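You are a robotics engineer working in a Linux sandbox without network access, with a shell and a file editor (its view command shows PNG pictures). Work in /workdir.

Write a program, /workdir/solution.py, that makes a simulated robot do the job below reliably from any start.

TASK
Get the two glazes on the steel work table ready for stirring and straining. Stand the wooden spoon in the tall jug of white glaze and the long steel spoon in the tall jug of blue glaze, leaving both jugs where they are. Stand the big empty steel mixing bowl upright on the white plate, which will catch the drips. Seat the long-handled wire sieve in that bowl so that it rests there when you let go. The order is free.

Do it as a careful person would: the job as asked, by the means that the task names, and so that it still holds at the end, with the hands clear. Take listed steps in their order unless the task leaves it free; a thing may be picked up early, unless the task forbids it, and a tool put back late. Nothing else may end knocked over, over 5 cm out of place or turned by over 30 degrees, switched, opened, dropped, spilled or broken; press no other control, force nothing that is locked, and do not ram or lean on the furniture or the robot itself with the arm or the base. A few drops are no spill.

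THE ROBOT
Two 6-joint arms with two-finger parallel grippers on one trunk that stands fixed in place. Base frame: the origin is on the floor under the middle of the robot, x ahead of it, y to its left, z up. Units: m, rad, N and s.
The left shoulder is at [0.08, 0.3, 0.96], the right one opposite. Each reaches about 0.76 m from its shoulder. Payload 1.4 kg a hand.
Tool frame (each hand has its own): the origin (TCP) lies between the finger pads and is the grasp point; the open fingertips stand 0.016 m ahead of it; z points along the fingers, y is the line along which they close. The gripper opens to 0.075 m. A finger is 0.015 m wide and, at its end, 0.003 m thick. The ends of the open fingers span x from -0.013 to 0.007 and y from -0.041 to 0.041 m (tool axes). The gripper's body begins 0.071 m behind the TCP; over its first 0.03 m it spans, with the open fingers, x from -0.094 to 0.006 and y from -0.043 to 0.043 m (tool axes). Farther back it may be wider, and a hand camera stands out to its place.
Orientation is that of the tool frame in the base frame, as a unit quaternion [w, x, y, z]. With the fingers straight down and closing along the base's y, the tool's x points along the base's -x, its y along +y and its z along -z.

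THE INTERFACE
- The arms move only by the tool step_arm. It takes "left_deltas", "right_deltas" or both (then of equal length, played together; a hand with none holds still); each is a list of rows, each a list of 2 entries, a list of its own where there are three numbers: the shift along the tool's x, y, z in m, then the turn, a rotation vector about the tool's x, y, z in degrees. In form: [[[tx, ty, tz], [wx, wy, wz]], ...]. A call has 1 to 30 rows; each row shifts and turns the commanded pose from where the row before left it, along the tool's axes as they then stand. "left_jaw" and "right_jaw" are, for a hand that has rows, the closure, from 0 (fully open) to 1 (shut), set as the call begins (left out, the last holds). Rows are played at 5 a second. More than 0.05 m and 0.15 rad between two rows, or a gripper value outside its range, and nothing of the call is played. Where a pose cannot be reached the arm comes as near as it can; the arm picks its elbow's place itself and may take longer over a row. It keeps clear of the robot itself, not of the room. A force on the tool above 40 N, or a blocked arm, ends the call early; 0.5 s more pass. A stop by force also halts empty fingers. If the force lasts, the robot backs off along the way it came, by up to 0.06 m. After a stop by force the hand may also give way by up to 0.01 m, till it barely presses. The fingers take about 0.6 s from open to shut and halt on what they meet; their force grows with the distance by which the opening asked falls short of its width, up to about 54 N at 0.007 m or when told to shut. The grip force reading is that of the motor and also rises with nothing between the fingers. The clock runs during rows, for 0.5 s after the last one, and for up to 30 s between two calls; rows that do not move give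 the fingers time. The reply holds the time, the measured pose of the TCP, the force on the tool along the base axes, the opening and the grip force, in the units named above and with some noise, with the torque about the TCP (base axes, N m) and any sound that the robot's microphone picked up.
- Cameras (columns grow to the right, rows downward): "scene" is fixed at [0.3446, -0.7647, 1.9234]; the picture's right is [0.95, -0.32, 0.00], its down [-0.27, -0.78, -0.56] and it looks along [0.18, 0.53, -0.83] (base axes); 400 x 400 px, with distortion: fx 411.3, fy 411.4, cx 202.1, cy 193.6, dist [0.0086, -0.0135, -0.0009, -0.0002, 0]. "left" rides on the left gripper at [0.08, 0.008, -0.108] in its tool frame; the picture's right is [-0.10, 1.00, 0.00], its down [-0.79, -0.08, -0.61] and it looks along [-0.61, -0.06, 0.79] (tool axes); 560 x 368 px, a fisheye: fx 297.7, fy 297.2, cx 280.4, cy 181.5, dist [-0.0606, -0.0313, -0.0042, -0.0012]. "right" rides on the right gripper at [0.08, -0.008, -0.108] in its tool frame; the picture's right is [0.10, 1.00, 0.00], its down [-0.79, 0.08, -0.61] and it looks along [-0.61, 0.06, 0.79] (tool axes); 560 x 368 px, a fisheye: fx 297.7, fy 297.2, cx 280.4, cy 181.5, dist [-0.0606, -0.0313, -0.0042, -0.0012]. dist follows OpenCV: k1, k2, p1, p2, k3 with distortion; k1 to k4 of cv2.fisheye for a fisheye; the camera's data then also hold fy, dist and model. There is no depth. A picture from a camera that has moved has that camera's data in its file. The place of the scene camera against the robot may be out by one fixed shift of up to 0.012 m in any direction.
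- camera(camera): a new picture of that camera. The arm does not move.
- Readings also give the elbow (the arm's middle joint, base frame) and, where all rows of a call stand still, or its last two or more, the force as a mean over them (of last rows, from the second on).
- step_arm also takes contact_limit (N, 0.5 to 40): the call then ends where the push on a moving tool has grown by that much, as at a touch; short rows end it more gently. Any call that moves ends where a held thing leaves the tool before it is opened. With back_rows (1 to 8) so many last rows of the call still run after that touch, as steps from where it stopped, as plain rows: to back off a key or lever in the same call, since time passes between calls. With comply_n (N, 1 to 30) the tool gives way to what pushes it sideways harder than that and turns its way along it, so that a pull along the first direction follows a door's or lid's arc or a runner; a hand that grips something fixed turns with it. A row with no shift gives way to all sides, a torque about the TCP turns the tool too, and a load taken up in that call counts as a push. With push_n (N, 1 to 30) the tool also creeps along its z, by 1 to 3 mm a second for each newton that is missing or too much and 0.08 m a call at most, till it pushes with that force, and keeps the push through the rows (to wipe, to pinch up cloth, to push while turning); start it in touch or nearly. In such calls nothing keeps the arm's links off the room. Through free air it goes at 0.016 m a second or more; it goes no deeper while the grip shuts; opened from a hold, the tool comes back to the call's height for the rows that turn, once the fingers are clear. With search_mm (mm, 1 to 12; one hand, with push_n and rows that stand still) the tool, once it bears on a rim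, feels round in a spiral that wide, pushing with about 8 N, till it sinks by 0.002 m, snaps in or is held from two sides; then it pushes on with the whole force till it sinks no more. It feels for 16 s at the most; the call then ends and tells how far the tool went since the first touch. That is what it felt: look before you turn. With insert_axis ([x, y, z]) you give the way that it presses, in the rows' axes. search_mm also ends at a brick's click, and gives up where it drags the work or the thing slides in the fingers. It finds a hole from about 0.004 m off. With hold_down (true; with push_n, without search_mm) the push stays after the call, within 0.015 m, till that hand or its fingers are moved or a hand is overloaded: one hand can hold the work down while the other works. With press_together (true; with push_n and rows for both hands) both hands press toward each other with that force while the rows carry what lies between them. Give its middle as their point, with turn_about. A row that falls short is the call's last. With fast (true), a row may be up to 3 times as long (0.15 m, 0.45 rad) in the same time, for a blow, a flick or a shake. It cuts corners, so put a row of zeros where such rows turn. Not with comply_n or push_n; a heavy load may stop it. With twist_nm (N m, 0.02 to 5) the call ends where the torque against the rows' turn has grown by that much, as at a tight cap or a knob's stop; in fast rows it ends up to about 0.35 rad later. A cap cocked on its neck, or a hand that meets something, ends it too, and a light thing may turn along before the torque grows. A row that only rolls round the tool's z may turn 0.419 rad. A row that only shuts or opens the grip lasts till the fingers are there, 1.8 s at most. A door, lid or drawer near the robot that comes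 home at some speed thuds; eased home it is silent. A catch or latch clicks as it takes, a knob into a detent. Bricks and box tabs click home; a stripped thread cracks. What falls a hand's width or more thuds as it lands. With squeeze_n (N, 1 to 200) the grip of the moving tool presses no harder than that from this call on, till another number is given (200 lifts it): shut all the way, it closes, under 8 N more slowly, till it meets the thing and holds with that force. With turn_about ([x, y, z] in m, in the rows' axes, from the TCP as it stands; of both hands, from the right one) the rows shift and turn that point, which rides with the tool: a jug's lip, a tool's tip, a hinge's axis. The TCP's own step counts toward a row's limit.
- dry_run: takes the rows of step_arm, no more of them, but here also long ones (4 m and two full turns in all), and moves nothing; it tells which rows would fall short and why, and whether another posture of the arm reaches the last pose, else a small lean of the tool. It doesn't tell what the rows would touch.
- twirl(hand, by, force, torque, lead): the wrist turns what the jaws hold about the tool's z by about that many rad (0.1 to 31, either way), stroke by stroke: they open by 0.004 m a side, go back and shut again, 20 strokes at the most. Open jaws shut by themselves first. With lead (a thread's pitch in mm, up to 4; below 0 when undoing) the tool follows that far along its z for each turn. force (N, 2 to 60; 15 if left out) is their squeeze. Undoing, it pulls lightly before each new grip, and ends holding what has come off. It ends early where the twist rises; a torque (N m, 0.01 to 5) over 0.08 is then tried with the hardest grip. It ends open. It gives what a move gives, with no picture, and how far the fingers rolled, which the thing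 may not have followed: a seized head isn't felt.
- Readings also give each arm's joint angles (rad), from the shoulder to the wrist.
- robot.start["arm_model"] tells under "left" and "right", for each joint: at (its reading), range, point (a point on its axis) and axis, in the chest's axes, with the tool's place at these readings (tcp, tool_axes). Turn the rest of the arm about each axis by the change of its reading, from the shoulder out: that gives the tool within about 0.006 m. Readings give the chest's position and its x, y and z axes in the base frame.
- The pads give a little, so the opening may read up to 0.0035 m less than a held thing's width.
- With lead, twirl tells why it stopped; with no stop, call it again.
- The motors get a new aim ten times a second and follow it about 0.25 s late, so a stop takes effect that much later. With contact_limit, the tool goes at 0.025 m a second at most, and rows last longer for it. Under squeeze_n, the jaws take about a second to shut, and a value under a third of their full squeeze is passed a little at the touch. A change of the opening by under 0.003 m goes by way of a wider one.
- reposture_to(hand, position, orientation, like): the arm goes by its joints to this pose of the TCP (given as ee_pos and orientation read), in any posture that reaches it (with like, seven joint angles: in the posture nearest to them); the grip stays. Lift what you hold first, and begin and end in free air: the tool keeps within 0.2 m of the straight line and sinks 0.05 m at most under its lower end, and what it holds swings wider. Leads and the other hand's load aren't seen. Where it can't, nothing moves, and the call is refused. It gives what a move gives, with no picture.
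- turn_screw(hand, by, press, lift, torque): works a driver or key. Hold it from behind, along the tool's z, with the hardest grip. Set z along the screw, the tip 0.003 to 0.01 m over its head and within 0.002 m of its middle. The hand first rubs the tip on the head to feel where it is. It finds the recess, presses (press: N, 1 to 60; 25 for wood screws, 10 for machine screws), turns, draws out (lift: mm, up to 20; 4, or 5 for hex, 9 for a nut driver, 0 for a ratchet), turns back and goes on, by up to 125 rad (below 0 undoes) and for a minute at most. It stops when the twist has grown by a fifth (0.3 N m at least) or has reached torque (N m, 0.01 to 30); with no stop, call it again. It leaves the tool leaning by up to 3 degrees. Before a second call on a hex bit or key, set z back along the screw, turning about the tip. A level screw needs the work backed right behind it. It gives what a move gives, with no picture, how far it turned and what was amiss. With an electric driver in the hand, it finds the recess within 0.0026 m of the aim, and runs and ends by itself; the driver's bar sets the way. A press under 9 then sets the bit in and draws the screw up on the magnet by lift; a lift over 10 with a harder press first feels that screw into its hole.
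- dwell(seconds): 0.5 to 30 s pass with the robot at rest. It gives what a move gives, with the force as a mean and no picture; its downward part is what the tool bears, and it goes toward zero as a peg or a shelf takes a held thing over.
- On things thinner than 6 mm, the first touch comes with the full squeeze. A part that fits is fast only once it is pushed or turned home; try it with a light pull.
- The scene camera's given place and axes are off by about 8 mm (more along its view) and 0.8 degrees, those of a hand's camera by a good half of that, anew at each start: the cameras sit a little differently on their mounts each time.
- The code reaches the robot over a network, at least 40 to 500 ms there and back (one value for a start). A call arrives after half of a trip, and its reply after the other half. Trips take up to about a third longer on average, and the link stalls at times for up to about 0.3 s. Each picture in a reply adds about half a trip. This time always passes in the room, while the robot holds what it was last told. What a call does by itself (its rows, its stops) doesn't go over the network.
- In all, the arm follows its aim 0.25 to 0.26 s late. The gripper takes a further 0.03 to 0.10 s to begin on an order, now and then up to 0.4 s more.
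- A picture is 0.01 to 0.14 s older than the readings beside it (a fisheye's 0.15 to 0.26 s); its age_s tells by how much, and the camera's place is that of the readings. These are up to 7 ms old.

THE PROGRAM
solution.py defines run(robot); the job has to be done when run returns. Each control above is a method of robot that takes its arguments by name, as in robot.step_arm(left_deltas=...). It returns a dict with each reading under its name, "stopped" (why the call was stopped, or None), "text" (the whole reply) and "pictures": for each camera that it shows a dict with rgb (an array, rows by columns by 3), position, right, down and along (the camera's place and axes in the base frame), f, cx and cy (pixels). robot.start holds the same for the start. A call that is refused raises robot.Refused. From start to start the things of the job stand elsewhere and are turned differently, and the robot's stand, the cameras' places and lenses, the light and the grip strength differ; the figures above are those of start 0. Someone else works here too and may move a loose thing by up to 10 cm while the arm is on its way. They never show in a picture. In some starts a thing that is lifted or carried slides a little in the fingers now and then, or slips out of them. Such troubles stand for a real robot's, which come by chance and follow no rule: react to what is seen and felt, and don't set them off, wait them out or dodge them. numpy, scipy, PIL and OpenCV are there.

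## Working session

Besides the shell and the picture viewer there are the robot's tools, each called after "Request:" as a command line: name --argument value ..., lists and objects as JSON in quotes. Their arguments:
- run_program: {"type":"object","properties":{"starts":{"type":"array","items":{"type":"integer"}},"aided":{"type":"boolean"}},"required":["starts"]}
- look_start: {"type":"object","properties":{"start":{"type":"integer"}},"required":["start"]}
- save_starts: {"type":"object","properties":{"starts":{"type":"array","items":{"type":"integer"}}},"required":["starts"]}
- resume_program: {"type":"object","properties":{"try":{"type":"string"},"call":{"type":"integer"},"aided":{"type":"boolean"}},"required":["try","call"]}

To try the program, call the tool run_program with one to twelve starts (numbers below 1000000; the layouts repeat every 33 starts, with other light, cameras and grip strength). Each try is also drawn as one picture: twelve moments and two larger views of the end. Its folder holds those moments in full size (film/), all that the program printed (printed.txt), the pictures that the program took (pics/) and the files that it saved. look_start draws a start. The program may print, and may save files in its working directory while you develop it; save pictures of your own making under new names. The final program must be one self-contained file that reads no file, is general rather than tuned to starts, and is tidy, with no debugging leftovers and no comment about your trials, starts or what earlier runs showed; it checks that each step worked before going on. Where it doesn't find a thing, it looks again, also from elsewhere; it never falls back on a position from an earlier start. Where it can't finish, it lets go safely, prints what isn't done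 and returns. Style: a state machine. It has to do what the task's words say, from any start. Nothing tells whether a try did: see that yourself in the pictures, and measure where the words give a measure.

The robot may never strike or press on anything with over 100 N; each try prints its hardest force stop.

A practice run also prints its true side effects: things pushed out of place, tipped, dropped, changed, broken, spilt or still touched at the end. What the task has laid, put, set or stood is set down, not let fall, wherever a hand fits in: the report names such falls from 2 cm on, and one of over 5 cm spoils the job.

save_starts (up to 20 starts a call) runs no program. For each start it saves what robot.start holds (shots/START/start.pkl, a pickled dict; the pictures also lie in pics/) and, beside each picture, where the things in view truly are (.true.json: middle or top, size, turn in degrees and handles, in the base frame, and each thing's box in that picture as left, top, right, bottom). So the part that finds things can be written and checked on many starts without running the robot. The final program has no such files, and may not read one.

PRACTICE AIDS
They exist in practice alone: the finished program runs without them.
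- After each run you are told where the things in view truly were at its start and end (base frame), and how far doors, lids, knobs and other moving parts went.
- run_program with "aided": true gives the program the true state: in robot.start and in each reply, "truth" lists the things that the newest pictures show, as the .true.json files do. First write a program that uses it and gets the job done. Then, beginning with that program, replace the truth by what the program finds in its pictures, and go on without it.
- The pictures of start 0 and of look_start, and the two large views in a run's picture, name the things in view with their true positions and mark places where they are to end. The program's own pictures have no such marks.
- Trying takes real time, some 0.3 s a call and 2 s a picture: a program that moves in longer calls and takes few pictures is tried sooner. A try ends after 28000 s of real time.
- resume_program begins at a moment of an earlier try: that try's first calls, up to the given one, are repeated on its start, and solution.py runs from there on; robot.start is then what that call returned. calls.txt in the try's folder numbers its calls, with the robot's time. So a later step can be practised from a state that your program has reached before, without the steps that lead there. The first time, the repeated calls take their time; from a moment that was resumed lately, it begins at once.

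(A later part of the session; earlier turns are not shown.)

```bash
cd /workdir/dev; cat eyes.py arm.py
```

```text
SURE = {BOWL: 0.45, BLUE: 0.28, PLATE: 0.52, SIEVE: 0.34, WHITE: 0.17, WOODEN: 0.53, STEEL: 0.62}
PLAUSIBLE = {BOWL: 0.4, SIEVE: 0.28, WOODEN: 0.48, STEEL: 0.45}
SURE_ASLANT = {WOODEN: 0.36, STEEL: 0.34, SIEVE: 0.42, BOWL: 0.45}


class Eyes:
    """Takes pictures and keeps the room in step with what they show."""

    def __init__(self, robot, arms, room):
        self.robot, self.arms, self.room = robot, arms, room
        self.correction = np.eye(4)

    def look(self, arm=None):
        """A new view from this arm's camera, or else from the scene camera."""
        camera = arm.hand if arm else "scene"
        picture = self.robot.camera(camera=camera)["pictures"][camera]
        view = arm.view(picture) if arm else View(picture)
        if not arm:
            view.frame = view.frame @ self.correction
        return view.without([part for other in self.arms if other is not arm for part in other.outline()])

    def watch(self):
        """Views from the scene camera and from the arms that are parked."""
        return [self.look(arm) for arm in (None, *self.arms) if not arm or arm.is_parked()]

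    def align(self):
        """Finds how the scene camera truly sits, from the things already found. Returns its view."""
        view, parts = self.look(), []
        for name, frame in self.room.things.items():
            probes = LOOKS[name].probes
            parts.append(np.hstack([apply(frame, probes[:, :3]), apply(frame, probes[:, 3:6]), probes[:, 6:]]))
        looks, vary = Looks(parts), nudged(view.frame)
        pitch, yaw = grid(*[np.arange(-3, 3.1, 0.3)] * 2)
        guesses = looks.best_few([view], vary(np.eye(4))(np.column_stack([np.zeros((len(yaw), 3)), pitch, yaw, 0 * yaw])))
        spread = (0.006, 0.006, 0.012, 0.3, 0.3, 0.8)
        errors = np.array([looks.refine([view], vary(guess), spread, (3.0, 1.5, 1.5)) for guess in guesses])
        self.correction = np.linalg.inv(errors[looks.match([view], errors, 1.5).argmax()] @ view.frame) @ view.frame
        view.frame, view.fields = view.frame @ self.correction, {}
        return view

    def unhidden(self, views, name):
        """The views less the other things that are tall enough to hide this one."""
        parts = [apply(frame, SHAPES[other].balls[:, :3]) for other, frame in self.room.things.items()
                 if other != name and SHAPES[other].top > SHAPES[name].top - 0.01 and other not in self.room.doubtful]
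        return [view.without(parts) for view in views]

    def vacant(self, cells, radius, skip=()):
        """Where on the table the middle of something of this radius can be."""
        free = np.min([np.linalg.norm((cells - arm.base)[..., :2], axis=-1) for arm in self.arms], 0) < 0.76
        for name, frame in self.room.things.items():
            if name not in skip and name not in LENGTH and name not in self.room.doubtful:
                free &= np.linalg.norm(cells[..., :2] - frame[:2, 3], axis=-1) > SHAPES[name].wall[-1, 0] + radius - 0.03
        return free

    def search(self, name, views, within=np.inf):
        """Seeks the thing on the table, this near to where it was last."""
        looks, views, room = LOOKS[name], self.unhidden(views, name), self.room
        last = room.things.get(name, np.eye(4))
        radius = 0.0 if name in LENGTH else SHAPES[name].wall[-1, 0]
        partners = [name, TARGET.get(name), *(other for other in TARGET if TARGET[other] == name)]

        def allowed(cells):
            return self.vacant(cells, radius, partners) & (np.linalg.norm(cells[..., :2] - last[:2, 3], axis=-1) < within)

        yaws = np.arange(0, 360, 5.0) if name in (SIEVE, WOODEN, STEEL) else [0.0]
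        places = [room.resting(name, place) for place in looks.likely_places(views, yaws, 8, allowed)]
        frame, belief = looks.best_fit(views, places, on_table, (0.006, 0.006, 3))
        expected = np.linalg.norm(apply(frame - last, looks.probes[:, :3]), axis=1).max() < 0.06
        found = belief > SURE[name] * (0.75 if expected else 1.0)
        if name in (BOWL, SIEVE) and name in room.things and belief < 0.55:
            aslant, more = self.aslant(name, views, places[:5])
            if more > max(SURE_ASLANT[name], 1.15 * belief) and (aslant[2, 2] < 0.98 or not found):
                frame, found = aslant, True
        if not found:
            return False
        if name in (WHITE, BLUE):
            frames = frame @ turned(2, np.arange(0, 360, 5.0))
            frame = frames[JUG_HANDLE.belief(views, frames).argmax()]
        room.place(name, frame)
        return True

    def aslant(self, name, views, places):
        """The best frame with the rim near one of these places, for a leaning bowl or a sieve tipped onto its handle."""
        looks, rim = LOOKS[name], moved(0, 0, SHAPES[name].wall[-1, 1] - 0.004)
        x, y, yaw, tilt = grid(*[(-0.012, 0.0, 0.012)] * 2, np.arange(0, 360, 20.0 if name == BOWL else 5.0), (12.0, 21.0, 30.0))
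        leanings = moved(x, y, 0.0005 * tilt) @ rim @ turned(2, yaw) @ turned(1, tilt) @ np.linalg.inv(rim)
        frames = np.vstack([shifted(leanings, place[:3, 3]) for place in places])
        frames = frames[frames[:, 0, 3] < self.room.front() + (0.35 if name == BOWL else 0.25)]
        if name == SIEVE:
            x, y, yaw, tilt = grid(self.room.front() + np.arange(-0.024, 0.05, 0.012), self.room.things[name][1, 3] + np.arange(-0.24, 0.25, 0.012),
                                   np.arange(130, 231, 10.0), (45.0, 62.0))
            frames = np.vstack([frames, moved(x, y, TABLE + 0.004) @ rim @ turned(2, yaw) @ turned(1, tilt) @ np.linalg.inv(rim)])
        if not len(frames):
            return None, 0.0
        return looks.best_fit(views, looks.best_few(views, frames, 4),
                              lambda frame: nudged(frame @ rim)(frame), (0.008, 0.008, 0.008, 5, 5, 3))

    def search_bottles(self, views):
        places = BOTTLE_LOOKS.likely_places(views, [0.0], 10, lambda cells: self.vacant(cells, 0.07))
        frames = np.array([BOTTLE_LOOKS.refine(views, on_table(place), (0.005, 0.005, 1)) for place in places])
        self.room.bottles = list(frames[BOTTLE_LOOKS.belief(views, frames) > 0.38])

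    def recheck(self, name, views, near=False):
        """The thing's frame, or None if the views show that it has been moved. near: they are sure to show it."""
        looks, views, last = LOOKS[name], self.unhidden(views, name), self.room.things[name]
        x, y = grid(*[np.arange(-0.108, 0.11, 0.006)] * 2)
        frames = np.array([looks.refine(views, on_table(frame), (0.006, 0.006, 2 if name in TARGET else 0.1))
                           for frame in (last, *looks.best_few(views, moved(x, y, 0) @ last, 2))])
        match, elsewhere = looks.match(views, frames, 1.5), np.linalg.norm((frames - last)[:, :3, 3], axis=1) > 0.02
        rivals = elsewhere & (match > 1.15 * match[0] + 0.05) & (near | (looks.belief(views, frames) > 0.27))
        return None if rivals.any() or (near and looks.plausibility(views, frames[0]) < PLAUSIBLE[name]) else frames[0]

    def sighted(self, name, view, grasp):
        """The thing's frame, set sideways to where this hand's view has it. That takes out what is amiss in the hand's pose."""
        looks, last = LOOKS[name], self.room.things[name]
        vary = nudged(last @ grasp)
        x, y, z = grid(np.arange(-0.018, 0.019, 0.006), np.arange(-0.027, 0.028, 0.003), np.arange(-0.012, 0.013, 0.006))
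        frame = looks.best_fit([view], looks.best_few([view], vary(last)(np.column_stack([x, y, z, 0 * x, 0 * x, 0 * x]))),
                               vary, (0.004, 0.003, 0.004, 2, 2, 2))[0]
        agree, seen = looks.evidence([view], frame[None], 1.5).sum((1, 2))
        aside = (np.linalg.inv(last @ grasp) @ frame @ grasp)[1, 3]
        return shifted(last, aside * (last @ grasp)[:3, 1]) if agree > 0.35 * seen + 2 else last

    def held(self, arm, name, grasp, views):
        """The grasp as it is now, or None if the views don't show the thing in the hand."""
        looks, tool, pinch = HELD_LOOKS[name], arm.tool(), moved(*grasp[:3, 3])
        frame = tool @ np.linalg.inv(grasp)
        if name not in LENGTH:
            x, y, yaw = grid(*[np.arange(-27, 28, 3.0)] * 2, (-6.0, 0.0, 6.0))
            frames = frame @ pinch @ turned(0, x) @ turned(1, y) @ turned(2, yaw) @ np.linalg.inv(pinch)
        else:
            on_edge = name == STEEL and arm.reading("opening") < 0.006 and abs(grasp[1, 1]) > 0.7
            slide, pivot, roll = grid(np.arange(-0.09, 0.05, 0.01), np.arange(-45, 46, 2.5), (-90.0, 90.0) if on_edge else (0.0,))
            frames = tool @ turned(1, pivot) @ np.linalg.inv(grasp) @ pinch @ turned(0, roll) @ np.linalg.inv(pinch)
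            frames = frames @ moved(slide, 0, 0)
            frame = looks.best_few(views, frames[(slide ** 2 < 1e-6) & (pivot == 0)], 1)[0]
        frame, belief = looks.best_fit(views, [frame, *looks.best_few(views, frames)], nudged(tool),
                                       (0.006, 0.005, 0.006, 3, 3, 3), 1.2)
        return np.linalg.inv(frame) @ tool if belief > 0.17 else None

    def standing(self, name, views):
        """Seeks this spoon in its jug."""
        looks, jug = STANDING_LOOKS[name], self.room.things[TARGET[name]]
        around, foot, roll = grid(np.arange(0, 360, 8.0), (-0.04, -0.02, 0.0, 0.02), np.arange(0, 180, 45.0))
        frames = (jug @ turned(2, around) @ moved(foot, 0, 0.008) @ turned(1, 90 + np.degrees((0.058 - foot) / 0.2))
                  @ turned(0, roll) @ moved(-LENGTH[name] / 2, 0, -0.008))
        frame, belief = looks.best_fit(views, looks.best_few(views, frames, 4),
                                       lambda frame: nudged(frame @ moved(-0.07, 0, 0.008))(frame),
                                       (0.002, 0.005, 0.005, 25, 3, 3))
        if belief > SURE_ASLANT[name]:
            self.room.place(name, frame)

    def seated(self, views):
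        """Seeks the sieve in the bowl."""
        looks, bowl = LOOKS[SIEVE], self.room.things[BOWL]
        yaw, out, up = grid(np.arange(0, 360, 3.0), (-0.008, 0.0, 0.008), (-0.005, 0.003, 0.011))
        frames = bowl @ turned(2, yaw) @ moved(out, 0, up) @ SEAT
        frame, belief = looks.best_fit(views, looks.best_few(views, frames, 4),
                                       lambda frame: nudged(frame @ moved(0, 0, 0.08))(frame), (0.008, 0.008, 0.008, 6, 4, 3))
        if belief > SURE_ASLANT[SIEVE]:
            self.room.place(SIEVE, frame)

    def check(self, name, views):
        """Seeks the thing where the task wants it, in views of that place. It stays doubtful if it isn't seen."""
        self.room.doubtful.add(name)
        if name in LENGTH:
            jug = self.recheck(TARGET[name], views)
            if jug is None:
                self.search(TARGET[name], views, 0.15)
            else:
                self.room.place(TARGET[name], jug)
            self.standing(name, views)
        elif self.search(BOWL, views, 0.2) and name == SIEVE:
            self.seated(views)


class Setback(Exception):
    """A step did not go as planned."""


class Arm(Kinematics):
    """One arm. Postures are what the motors read; tool poses are where the hand truly is."""

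    def __init__(self, robot, hand):
        super().__init__(robot.start, hand)
        self.robot, self.hand, self.reply, self.other = robot, hand, robot.start, None
        self.command, self.jaw = self.home, OPEN
        self.turn_error = np.zeros(4)
        self.mount = self.built_mount = np.linalg.inv(self.home) @ camera_pose(robot.start["pictures"][hand])
        self.load = np.zeros((0, 4))
        side = np.sign(self.base[1])
        self.parked = np.radians([57 * side, -4, 42, 85, -71 * side, 70 * side])

    def reading(self, name):
        return self.reply[f"{self.hand}_{name}"]

    def measured(self):
        return pose(self.reading("ee_pos"), Rotation.from_quat(np.roll(self.reading("orientation"), -1)).as_matrix())

    def posture(self):
        return self.inverse(self.measured())[0]

    def tool_at(self, q):
        out, frame = heading(q[..., 0]), self.forward(q)
        lever = dot(frame[..., :3, 3] - 0.17 * frame[..., :3, 2] - self.joints(q)[..., 2, :], out)
        azimuth, pitch, swing, roll = self.turn_error
        axes = self.tool_axes(q[..., 0] + azimuth, np.pi - q[..., 1:4].sum(-1) + pitch - 0.12 * lever,
                              q[..., 4] + swing, q[..., 5] + roll)
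        return pose(frame[..., :3, 3], axes)

    def tool(self):
        return self.tool_at(self.posture())

    def limbs(self):
        """The ends of the arm's links, from the shoulder to the back of the gripper."""
        return chain([*self.joints(self.posture()), apply(self.tool(), np.array([[-0.044, 0, -0.12]]))[0]])

    def outline(self):
        """Corners of the convex parts of the whole arm."""
        parts = hand_parts(self.reading("opening")) + [box_corners((0.0, 0.11), (-0.02, 0.02), (-0.135, -0.105))]
        cube = box_corners(*[(-0.033, 0.033)] * 3)
        return [apply(self.tool(), part) for part in parts] + [np.vstack([a + cube, b + cube]) for a, b in self.limbs()]

    def rods(self):
        """The arm as an obstacle to the other one."""
        hand = apply(self.tool(), np.array([[0.07, 0, -0.12], [-0.044, 0, -0.1], [0, 0, -0.03]]))
        return Shape(rods=[(a, b, 0.06) for a, b in (*self.limbs(), *chain(hand))])

    def view(self, picture):
        view = View(picture)
        view.posture = self.inverse(view.frame @ np.linalg.inv(self.built_mount))[0]
        view = view.without([apply(self.forward(view.posture), part) for part in hand_parts(self.reading("opening"))], 12)
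        view.frame = self.tool_at(view.posture) @ self.mount
        return view

    def calibrate(self, views):
        """Finds how wrist and camera truly sit, from what the views have in common."""
        matches, postures = feature_matches(views), np.array([view.posture for view in views])

        def cameras(x):
            self.turn_error, self.mount = x[:4], pose(x[4:7], rot(x[7:])) @ self.built_mount
            return self.tool_at(postures) @ self.mount

        spread = np.r_[np.radians([1, 3, 3, 3]), [0.004] * 3, [0.006] * 3]
        best = robust_fit(lambda x: epipolar_errors(cameras(x), matches), np.zeros(10), spread,
                          np.array([20, 12, 6, 3, 1.5, 1]) / 298)
        for view, frame in zip(views, cameras(best)):
            view.frame = frame

    def solve(self, frames):
        """Postures that bring the hand to these poses, and their leeway."""
        q, slack = self.inverse(frames)
        for _ in range(2):
            read, true = self.forward(q), self.tool_at(q)
            axes = read[..., :3, :3] @ np.swapaxes(true[..., :3, :3], -1, -2) @ frames[..., :3, :3]
            q, slack = self.inverse(pose(frames[..., :3, 3] + read[..., :3, 3] - true[..., :3, 3], axes))
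        return q, np.where(slack > 0, self.leeway(q), slack - 1)

    def leeway(self, q):
        """How far a posture is from the joints' ends, from the stretched arm and from the shoulder's axis."""
        radius = dot(self.joints(q)[..., 3, :] - self.base, heading(q[..., 0]))
        return np.min([np.minimum(q - self.low, self.high - q).min(-1), (q[..., 2] - 0.2) / 2, 5 * (radius - 0.04)], 0)

    def raised(self, q, height, elbow=0.0):
        """The posture after the shoulder, and for this share the elbow, have lifted the tool by about so much."""
        levers = dot(self.forward(q)[..., None, :3, 3] - self.joints(q)[..., :2, :], heading(q[..., :1]))
        return q - (height * np.array([1 - elbow, elbow]) / np.maximum(levers, 0.1)) @ np.eye(6)[1:3]

    def balls(self, q, opening, load=None):
        """Centres and radii of the balls that make up hand, load and forearm."""
        local = np.vstack([hand_balls(opening), self.load if load is None else load])
        joints = self.joints(q)
        forearm = joints[..., 1:2, :] + np.linspace(0.4, 1, 4)[:, None] * (joints[..., 2:3, :] - joints[..., 1:2, :])
        return np.concatenate([apply(self.tool_at(q), local[:, :3]), forearm], -2), np.r_[local[:, 3], [0.04] * 4]

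    def follow(self, postures, step=0.04, opening=None, rest=1, **options):
        """Moves through the postures, at most step metres a row. Returns why it stopped early, if it did."""
        corners = np.array([self.inverse(self.command)[0], *postures])
        fine = np.vstack([corners[:1]] + [np.linspace(a, b, 13)[1:] for a, b in chain(corners)])
        frames = self.forward(fine)
        moves = np.linalg.inv(frames[:-1]) @ frames[1:]
        effort = np.cumsum([0, *np.maximum(np.linalg.norm(moves[:, :3, 3], axis=1) / step,
                                           np.linalg.norm(rotvec(moves[:, :3, :3]), axis=1) / (3.2 * step))])
        pace = np.ones(int(effort[-1]) + 2)
        pace[[0, -1]] = 0.5
        marks = np.cumsum(pace) / pace.sum() * effort[-1]
        frames = self.forward(np.column_stack([np.interp(marks, effort, joint) for joint in fine.T]))
        frames = np.array([self.command, *frames] + [frames[-1]] * rest)
        moves = np.linalg.inv(frames[:-1]) @ frames[1:]
        rows = np.stack([moves[:, :3, 3], np.degrees(rotvec(moves[:, :3, :3]))], 1).round(6).tolist()
        if opening is not None:
            self.jaw = opening
            options[f"{self.hand}_jaw"] = 1 - opening / OPEN
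        for first in range(0, len(rows), 30):
            self.reply = self.robot.step_arm(**{f"{self.hand}_deltas": rows[first:first + 30]}, **options)
            short = next((key for key in self.reply if "out of reach" in key), None)
            if self.reply["stopped"] or short:
                self.command = self.measured()
                return self.reply["stopped"] or short
        self.command = frames[-1]
        return None

    def aimed(self):
        return self.inverse(self.command)[0]

    def is_parked(self):
        return abs(self.aimed() - self.parked).max() < 0.05

    def trimmed(self, q):
        """What to command so that the joints, trailing as they do now, come to rest at q."""
        lag = np.clip(self.aimed() - self.posture(), -0.16, 0.16)
        return np.clip(q + lag, self.low + 0.01, self.high - 0.01)

    def settle(self, q, within=0.002):
        """Takes out what sag and friction have left between the hand and this posture."""
        for _ in range(3):
            miss = np.linalg.inv(self.forward(q)) @ self.measured()
            if np.linalg.norm(miss[:3, 3]) + 0.06 * np.linalg.norm(rotvec(miss[:3, :3])) < within:
                break
            self.follow([self.trimmed(q)], 0.008)

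    def grip(self, opening):
        return self.follow([self.aimed()], opening=opening, rest=3)
```

```bash
cd /workdir/dev; cat plan.py
```

```text
def handle_grasps(places, heights, leans, tilts, backwards):
    """Pinches from above on a handle along x. The hand leans toward +x; its camera looks from +x unless backwards."""
    return moved(places, 0, heights) @ turned(0, tilts) @ turned(1, leans) @ turned(2, 180 * backwards) @ turned(0, 180.0)


@dataclasses.dataclass
class Handling:
    """The ways to hold a thing and to set it down, each with its cost."""

    grasps: np.ndarray
    grasp_costs: np.ndarray
    goals: np.ndarray
    goal_costs: np.ndarray
    opening: float
    release: float
    drop: float
    target: str = None
    elbow: float = 0.0

    def raised(self, arm, q, height):
        """The posture on the way down to q that has the thing this much higher."""
        return arm.raised(q, height, self.elbow)

    def placings(self, arm, grasp):
        """For each goal, the posture and its cost."""
        postures, leeway = arm.solve(self.goals @ grasp)
        over = self.raised(arm, postures, self.drop + 0.03)
        return postures, self.goal_costs + cramp(np.minimum(leeway, arm.leeway(over)))


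def rim_grasps(rim, radius, depth, arounds, slants):
    """Pinches on a round rim, slanted about the line along which the fingers close."""
    around, slant, side = grid(arounds, slants, (-90.0, 90.0))
    return (rim @ turned(2, around) @ moved(radius, 0, 0) @ turned(1, 12.0) @ moved(0, 0, -depth)
            @ turned(2, side) @ turned(1, slant) @ turned(0, 180.0)), around, slant


def bowl_handling(room, loose):
    """Pinches on the rim. A goal short of the plate's middle is a last resort; the other arm then centres the bowl."""
    grasps, _, slant = rim_grasps(moved(0, 0, 0.125), 0.1245, 0.026, np.arange(0, 360, 10.0), np.arange(-15, 61, 7.5))
    short, yaw, x, y = grid((0.0, 0.03, 0.06), np.arange(0, 360, 5.0), *[np.arange(-12, 13, 4.0) if loose else (0.0,)] * 2)
    tilt = np.hypot(x, y)
    goals = (moved(0, -short, 0.005 + 0.001 * tilt + 0.3 * short) @ room.things[PLATE]
             @ turned(0, x) @ turned(1, y) @ turned(2, yaw))
    return Handling(grasps, (slant / 60) ** 2, goals, (tilt / 6) ** 2 + 300 * short, 0.05, 0.05, 0.11, PLATE)


def spoon_grasps(name, places, leans, backwards):
    """The steel handle is flat and sinks to the table at its end, so there both fingertips must be down."""
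    place, lean, tilt, backwards = grid(places, leans, (-25, -20, -15, -10, -6, -3, 0, 3, 6, 10, 15, 20, 25.0), backwards)
    most = 15.0 if name == WOODEN else np.interp(place, (0.14, 0.16, 0.21, 0.23), (25, 15, 4, 2))
    grasps = handle_grasps(LENGTH[name] / 2 - place, 0.0, lean, tilt, backwards)
    tips = apply(grasps, box_corners((-0.013, 0.007), (-0.02, 0.02), (0.016,)))
    grasps[:, 2, 3] += 0.0015 - tips[..., 2].min(1)
    return grasps[abs(tilt) <= most], ((lean / 40) ** 2 + 1.5 * (tilt / most) ** 2)[abs(tilt) <= most]


def spoon_handling(room, name, loose):
    places, best = {WOODEN: ((0.23, 0.24, 0.25, 0.26), 0.25), STEEL: ((0.21, 0.22, 0.23), 0.222)}[name]
    grasps, costs = spoon_grasps(name, places, np.arange(-15, 31, 5.0), (0,))
    costs += ((LENGTH[name] / 2 - grasps[:, 0, 3] - best) / 0.018) ** 2
    around, lean, out, above = grid(np.arange(0, 360, 10.0), np.arange(-5, 21, 5.0), (-0.015, 0.0, 0.015),
                                    (0.0, 0.008, 0.016) if loose else (0.0,))
    goals = (room.things[TARGET[name]] @ turned(2, around) @ moved(out, 0, 0.009 + above) @ turned(1, 90 + lean)
             @ moved(-LENGTH[name] / 2, 0, -0.008))
    return Handling(grasps, costs, goals, ((lean - 12) / 20) ** 2 + 60 * above, 0.036, 0.036, 0.235, TARGET[name], 0.5)


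def sieve_handling(room, loose):
    """Pinches on the rim, clear of handle and ear. The handle is best kept along the table, where a slip does least harm."""
    grasps, around, slant = rim_grasps(SIEVE_RIM, 0.085, 0.015, np.r_[-140:-39:10.0, 40:141:10.0], np.arange(-30, 61, 7.5))
    yaw, aside, pitch, roll = grid(np.arange(0, 360, 10.0), (-0.01, 0.0, 0.01), *[(-8.0, 0.0, 8.0) if loose else (0.0,)] * 2)
    goals = (moved(*room.things[BOWL][:3, 3]) @ turned(2, yaw) @ moved(0, aside, 0.002 * np.maximum(pitch, 0)) @ SEAT
             @ SIEVE_RIM @ turned(0, roll) @ turned(1, pitch) @ np.linalg.inv(SIEVE_RIM))
    costs = 4 * np.cos(np.radians(yaw)) ** 2 + (pitch / 6) ** 2 + (roll / 6) ** 2
    return Handling(grasps, (slant / 60) ** 2 + (around / 120) ** 2, goals, costs, 0.05, 0.018, 0.14, BOWL)


def handling(room, name, loose=False):
    """loose: with goals that allow for a thing that has shifted in the fingers."""
    if name in LENGTH:
        return spoon_handling(room, name, loose)
    return (bowl_handling if name == BOWL else sieve_handling)(room, loose)


def turning_handling(arm, room, name, way):
    """Ways to slide a spoon round on the table till the arm can take it up as way needs."""
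    grasps, costs = spoon_grasps(name, np.arange(0.11, 0.22, 0.025), np.arange(-30, 31, 10.0), (0, 1))
    shifts = np.arange(-0.12, 0.13, 0.04)
    now, balls = room.things[name], SHAPES[name].balls
    x, y, yaw = grid(shifts, shifts, np.arange(-105, 106, 15.0))
    part = np.linspace(0, 1, 9)[:, None]
    sweep = moved(part * x, part * y, 0) @ now @ turned(2, part * yaw)
    points = apply(sweep, balls[:, :3])
    gaps = room.clearance(points, balls[:, 3], skip=(name,)).min(-1)
    front = points[..., 0].min(-1)
    squeeze = np.maximum(np.minimum(gaps[0], 0.012) - gaps[1:].min(0), 0)
    free = (squeeze < 0.012) & (front[-1] >= np.minimum(front[0] - 0.005, room.front()))
    goals = sweep[-1, free]
    effort = crowding(gaps[-1, free] / 2) + (4 * np.hypot(x, y) + abs(yaw) / 300 + 400 * squeeze)[free]
    ahead = way.grasp_costs + [best_placing(arm, room, name, way, grasp)[0] for grasp in way.grasps]
    few = np.argsort(ahead)[:30]
    poses = goals[:, None] @ way.grasps[few]
    best = np.argsort(effort + (ahead[few] + cramp(arm.solve(poses)[1] - 0.1)).min(1))[:60]
    again = ahead[few] + picking_costs(arm, room, name, way, poses[best].reshape(-1, 4, 4), 0.1).reshape(-1, len(few))
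    return Handling(grasps, costs, goals[best], effort[best] + again.min(1), way.opening, way.release, 0.06)


def cramp(leeway):
    return np.where(leeway > 0.045, (np.maximum(0.25 - leeway, 0) / 0.17) ** 2, np.inf)


def crowding(gap):
    return np.where(gap > 0.002, (np.maximum(0.025 - gap, 0) / 0.012) ** 2, np.inf)


def held_balls(name, grasp):
    balls = SHAPES[name].balls
    return np.column_stack([apply(np.linalg.inv(grasp), balls[:, :3]), balls[:, 3]])


def best_placing(arm, room, name, way, grasp, like=None):
    """The cheapest way to set the thing down from this grasp: (cost, posture, goal). like: a posture to keep to."""
    (postures, costs), load = way.placings(arm, grasp), held_balls(name, grasp)
    if like is not None:
        costs += 4 * ((postures - like) ** 2).sum(1)

    def tightness(q):
        points, radii = arm.balls(q, way.release, load)
        gaps = room.clearance(points, radii, skip=(name,), hollow=(way.target,))
        if name not in LENGTH:
            mine = slice(-4 - len(load), -4)
            gaps[:, mine] = room.clearance(points[:, mine], radii[mine], skip=(name, way.target, PLATE))
        return crowding(gaps.min(1))

    few, best = np.argsort(costs)[:120], (np.inf, None, None)
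    least = costs[few] + tightness(postures[few])
    for bound, i in sorted(zip(least, few))[:20]:
        if bound >= best[0]:
            break
        cost = costs[i] + tightness(np.linspace(postures[i], way.raised(arm, postures[i], way.drop), int(way.drop / 0.025) + 2)).max()
        if cost < best[0]:
            best = (cost, postures[i], way.goals[i])
    return best


def picking_costs(arm, room, name, way, poses, spare=0.0):
    """What it costs the open hand to come down to each of these poses."""
    postures, leeway = arm.solve(poses)
    costs = cramp(leeway - spare)
    usable = np.isfinite(costs)
    points, radii = arm.balls(np.linspace(postures[usable], arm.raised(postures[usable], HOVER), 4), way.opening)
    gaps = room.clearance(points, radii, skip=(name,)).min((0, 2))
    above = (points[0, :, :, 2] - radii - TABLE)[:, radii >= 0.005].min(1)
    costs[usable] += crowding(np.minimum(gaps, above + 0.01))
    return costs


def best_grasp(arm, room, name, way):
    """The cheapest grasp from which the thing can also be set down: (cost, grasp)."""
    own = SHAPES[name].distance(apply(way.grasps, HAND_BODY[:, :3]).reshape(-1, 3), True)
    costs = way.grasp_costs + crowding((own.reshape(-1, len(HAND_BODY)) - HAND_BODY[:, 3]).min(1) + 0.005)
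    costs += picking_costs(arm, room, name, way, room.things[name] @ way.grasps)
    grasps, costs = way.grasps[np.isfinite(costs)], costs[np.isfinite(costs)]
    least, best = costs + way.placings(arm, grasps[:, None])[1].min(1, initial=np.inf), (np.inf, None)
    for i in np.argsort(least)[:60]:
        if least[i] >= best[0] - 0.1:
            break
        cost = costs[i] + best_placing(arm, room, name, way, grasps[i])[0]
        if cost < best[0]:
            best = (cost, grasps[i])
    return best


def low_way(arm, room, grasp, goal):
    """Frames that set the sieve level, take it in from the edge and turn it toward the goal's heading, all near the table."""
    now = room.things[SIEVE]
    rim = (now @ SIEVE_RIM)[:3, 3]
    start, end = np.degrees([bearing(now[:3, 1]), bearing(goal[:3, 1])]) - 90
    x, y, yaw = grid(np.arange(0, 0.15, 0.02), (-0.03, 0.0, 0.03), np.linspace(0, (end - start + 180) % 360 - 180, 7))
    part = np.linspace(0, 1, 9)[:, None]
    ways = moved(rim[0] + part * x, rim[1] + part * y, TABLE + SKIM) @ turned(2, start + part * yaw)
    postures, leeway = arm.solve(ways @ grasp)
    gaps = room.clearance(*arm.balls(postures, 0.01, held_balls(SIEVE, grasp)), skip=(SIEVE,)).min(-1)
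    costs = (cramp(leeway.min(0) + 0.02) / 4 + crowding(gaps.min(0) + max(0.02 - gaps[0, 0], 0)) + 4 * ways[-1, :, 0, 0] ** 2
             + 20 * np.maximum(room.front() + 0.12 - ways[-1, :, 0, 3], 0) + 2 * np.hypot(x, y))
    if not np.isfinite(costs).any():
        return shifted(now, SKIM * UP)[None]
    righting = blend(shifted(now, SKIM * UP) @ SIEVE_RIM, ways[0, 0] @ SIEVE_RIM, np.linspace(0, 1, 5)) @ np.linalg.inv(SIEVE_RIM)
    return np.vstack([righting, ways[1:, costs.argmin()]])


def route(arm, room, goal, skip=(), level=None):
    """Postures from the present one to the goal, round what is in the way. level: a tool direction to keep upright."""
    t = np.linspace(0, 1, 25)[:, None]
    line = arm.posture() * (1 - t) + goal * t
    bumps = np.hstack([np.sin(np.pi * t) ** 0.7, np.sin(2 * np.pi * t)])
    rods = arm.other.rods()

    def paths(rows):
        return line + bumps @ rows.reshape(-1, 2, 6)

    def gaps(q):
        points, radii = arm.balls(q, arm.jaw)
        beside = rods.distance(points[..., ::4, :].reshape(-1, 3), False).reshape(*q.shape[:-1], -1) - radii[::4]
        return np.minimum(np.minimum(room.clearance(points, radii, skip), points[..., 2] - radii - TABLE).min(-1), beside.min(-1))

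    first, last = gaps(line[[0, -1]])
    widening = min(0.08 * np.linalg.norm(goal - line[0]), 0.1)
    wanted = np.minimum(0.04, np.minimum(first + widening * t, last + widening * (1 - t))[:, 0])

    def score(rows):
        q = paths(rows)
        cost = (np.maximum(wanted - gaps(q), 0) ** 2).sum(1) * 3000 + (np.maximum(0.07 - arm.leeway(q), 0) ** 2).sum(1) * 3000
        if level is not None:
            cost += 10 * np.maximum(0.9 - (arm.tool_at(q)[..., :3, :3] @ level)[..., 2], 0).mean(1)
        return -cost - 8 * (np.diff(q, axis=1) ** 2 * [3, 3, 2, 1, 1, 0.5]).sum((1, 2))

    def safe(q, margin):
        return (gaps(q) >= np.minimum(margin, wanted - 0.008)).all() and arm.leeway(q[1:]).min() > min(0.02, arm.leeway(q[0]))

    if safe(line, 0.04):
        return line[1:]
    for lift, rounds in ((0.3, 8), (0.7, 16)):
        best = paths(maximise(score, -lift * np.eye(12)[1], [0.2, 0.25, 0.25, 0.3, 0.2, 0.2] + [0.15] * 6, rounds, 72))[0]
        if safe(best, 0.015):
            return best[1:]
    raise Setback("no free way for the arm")
```

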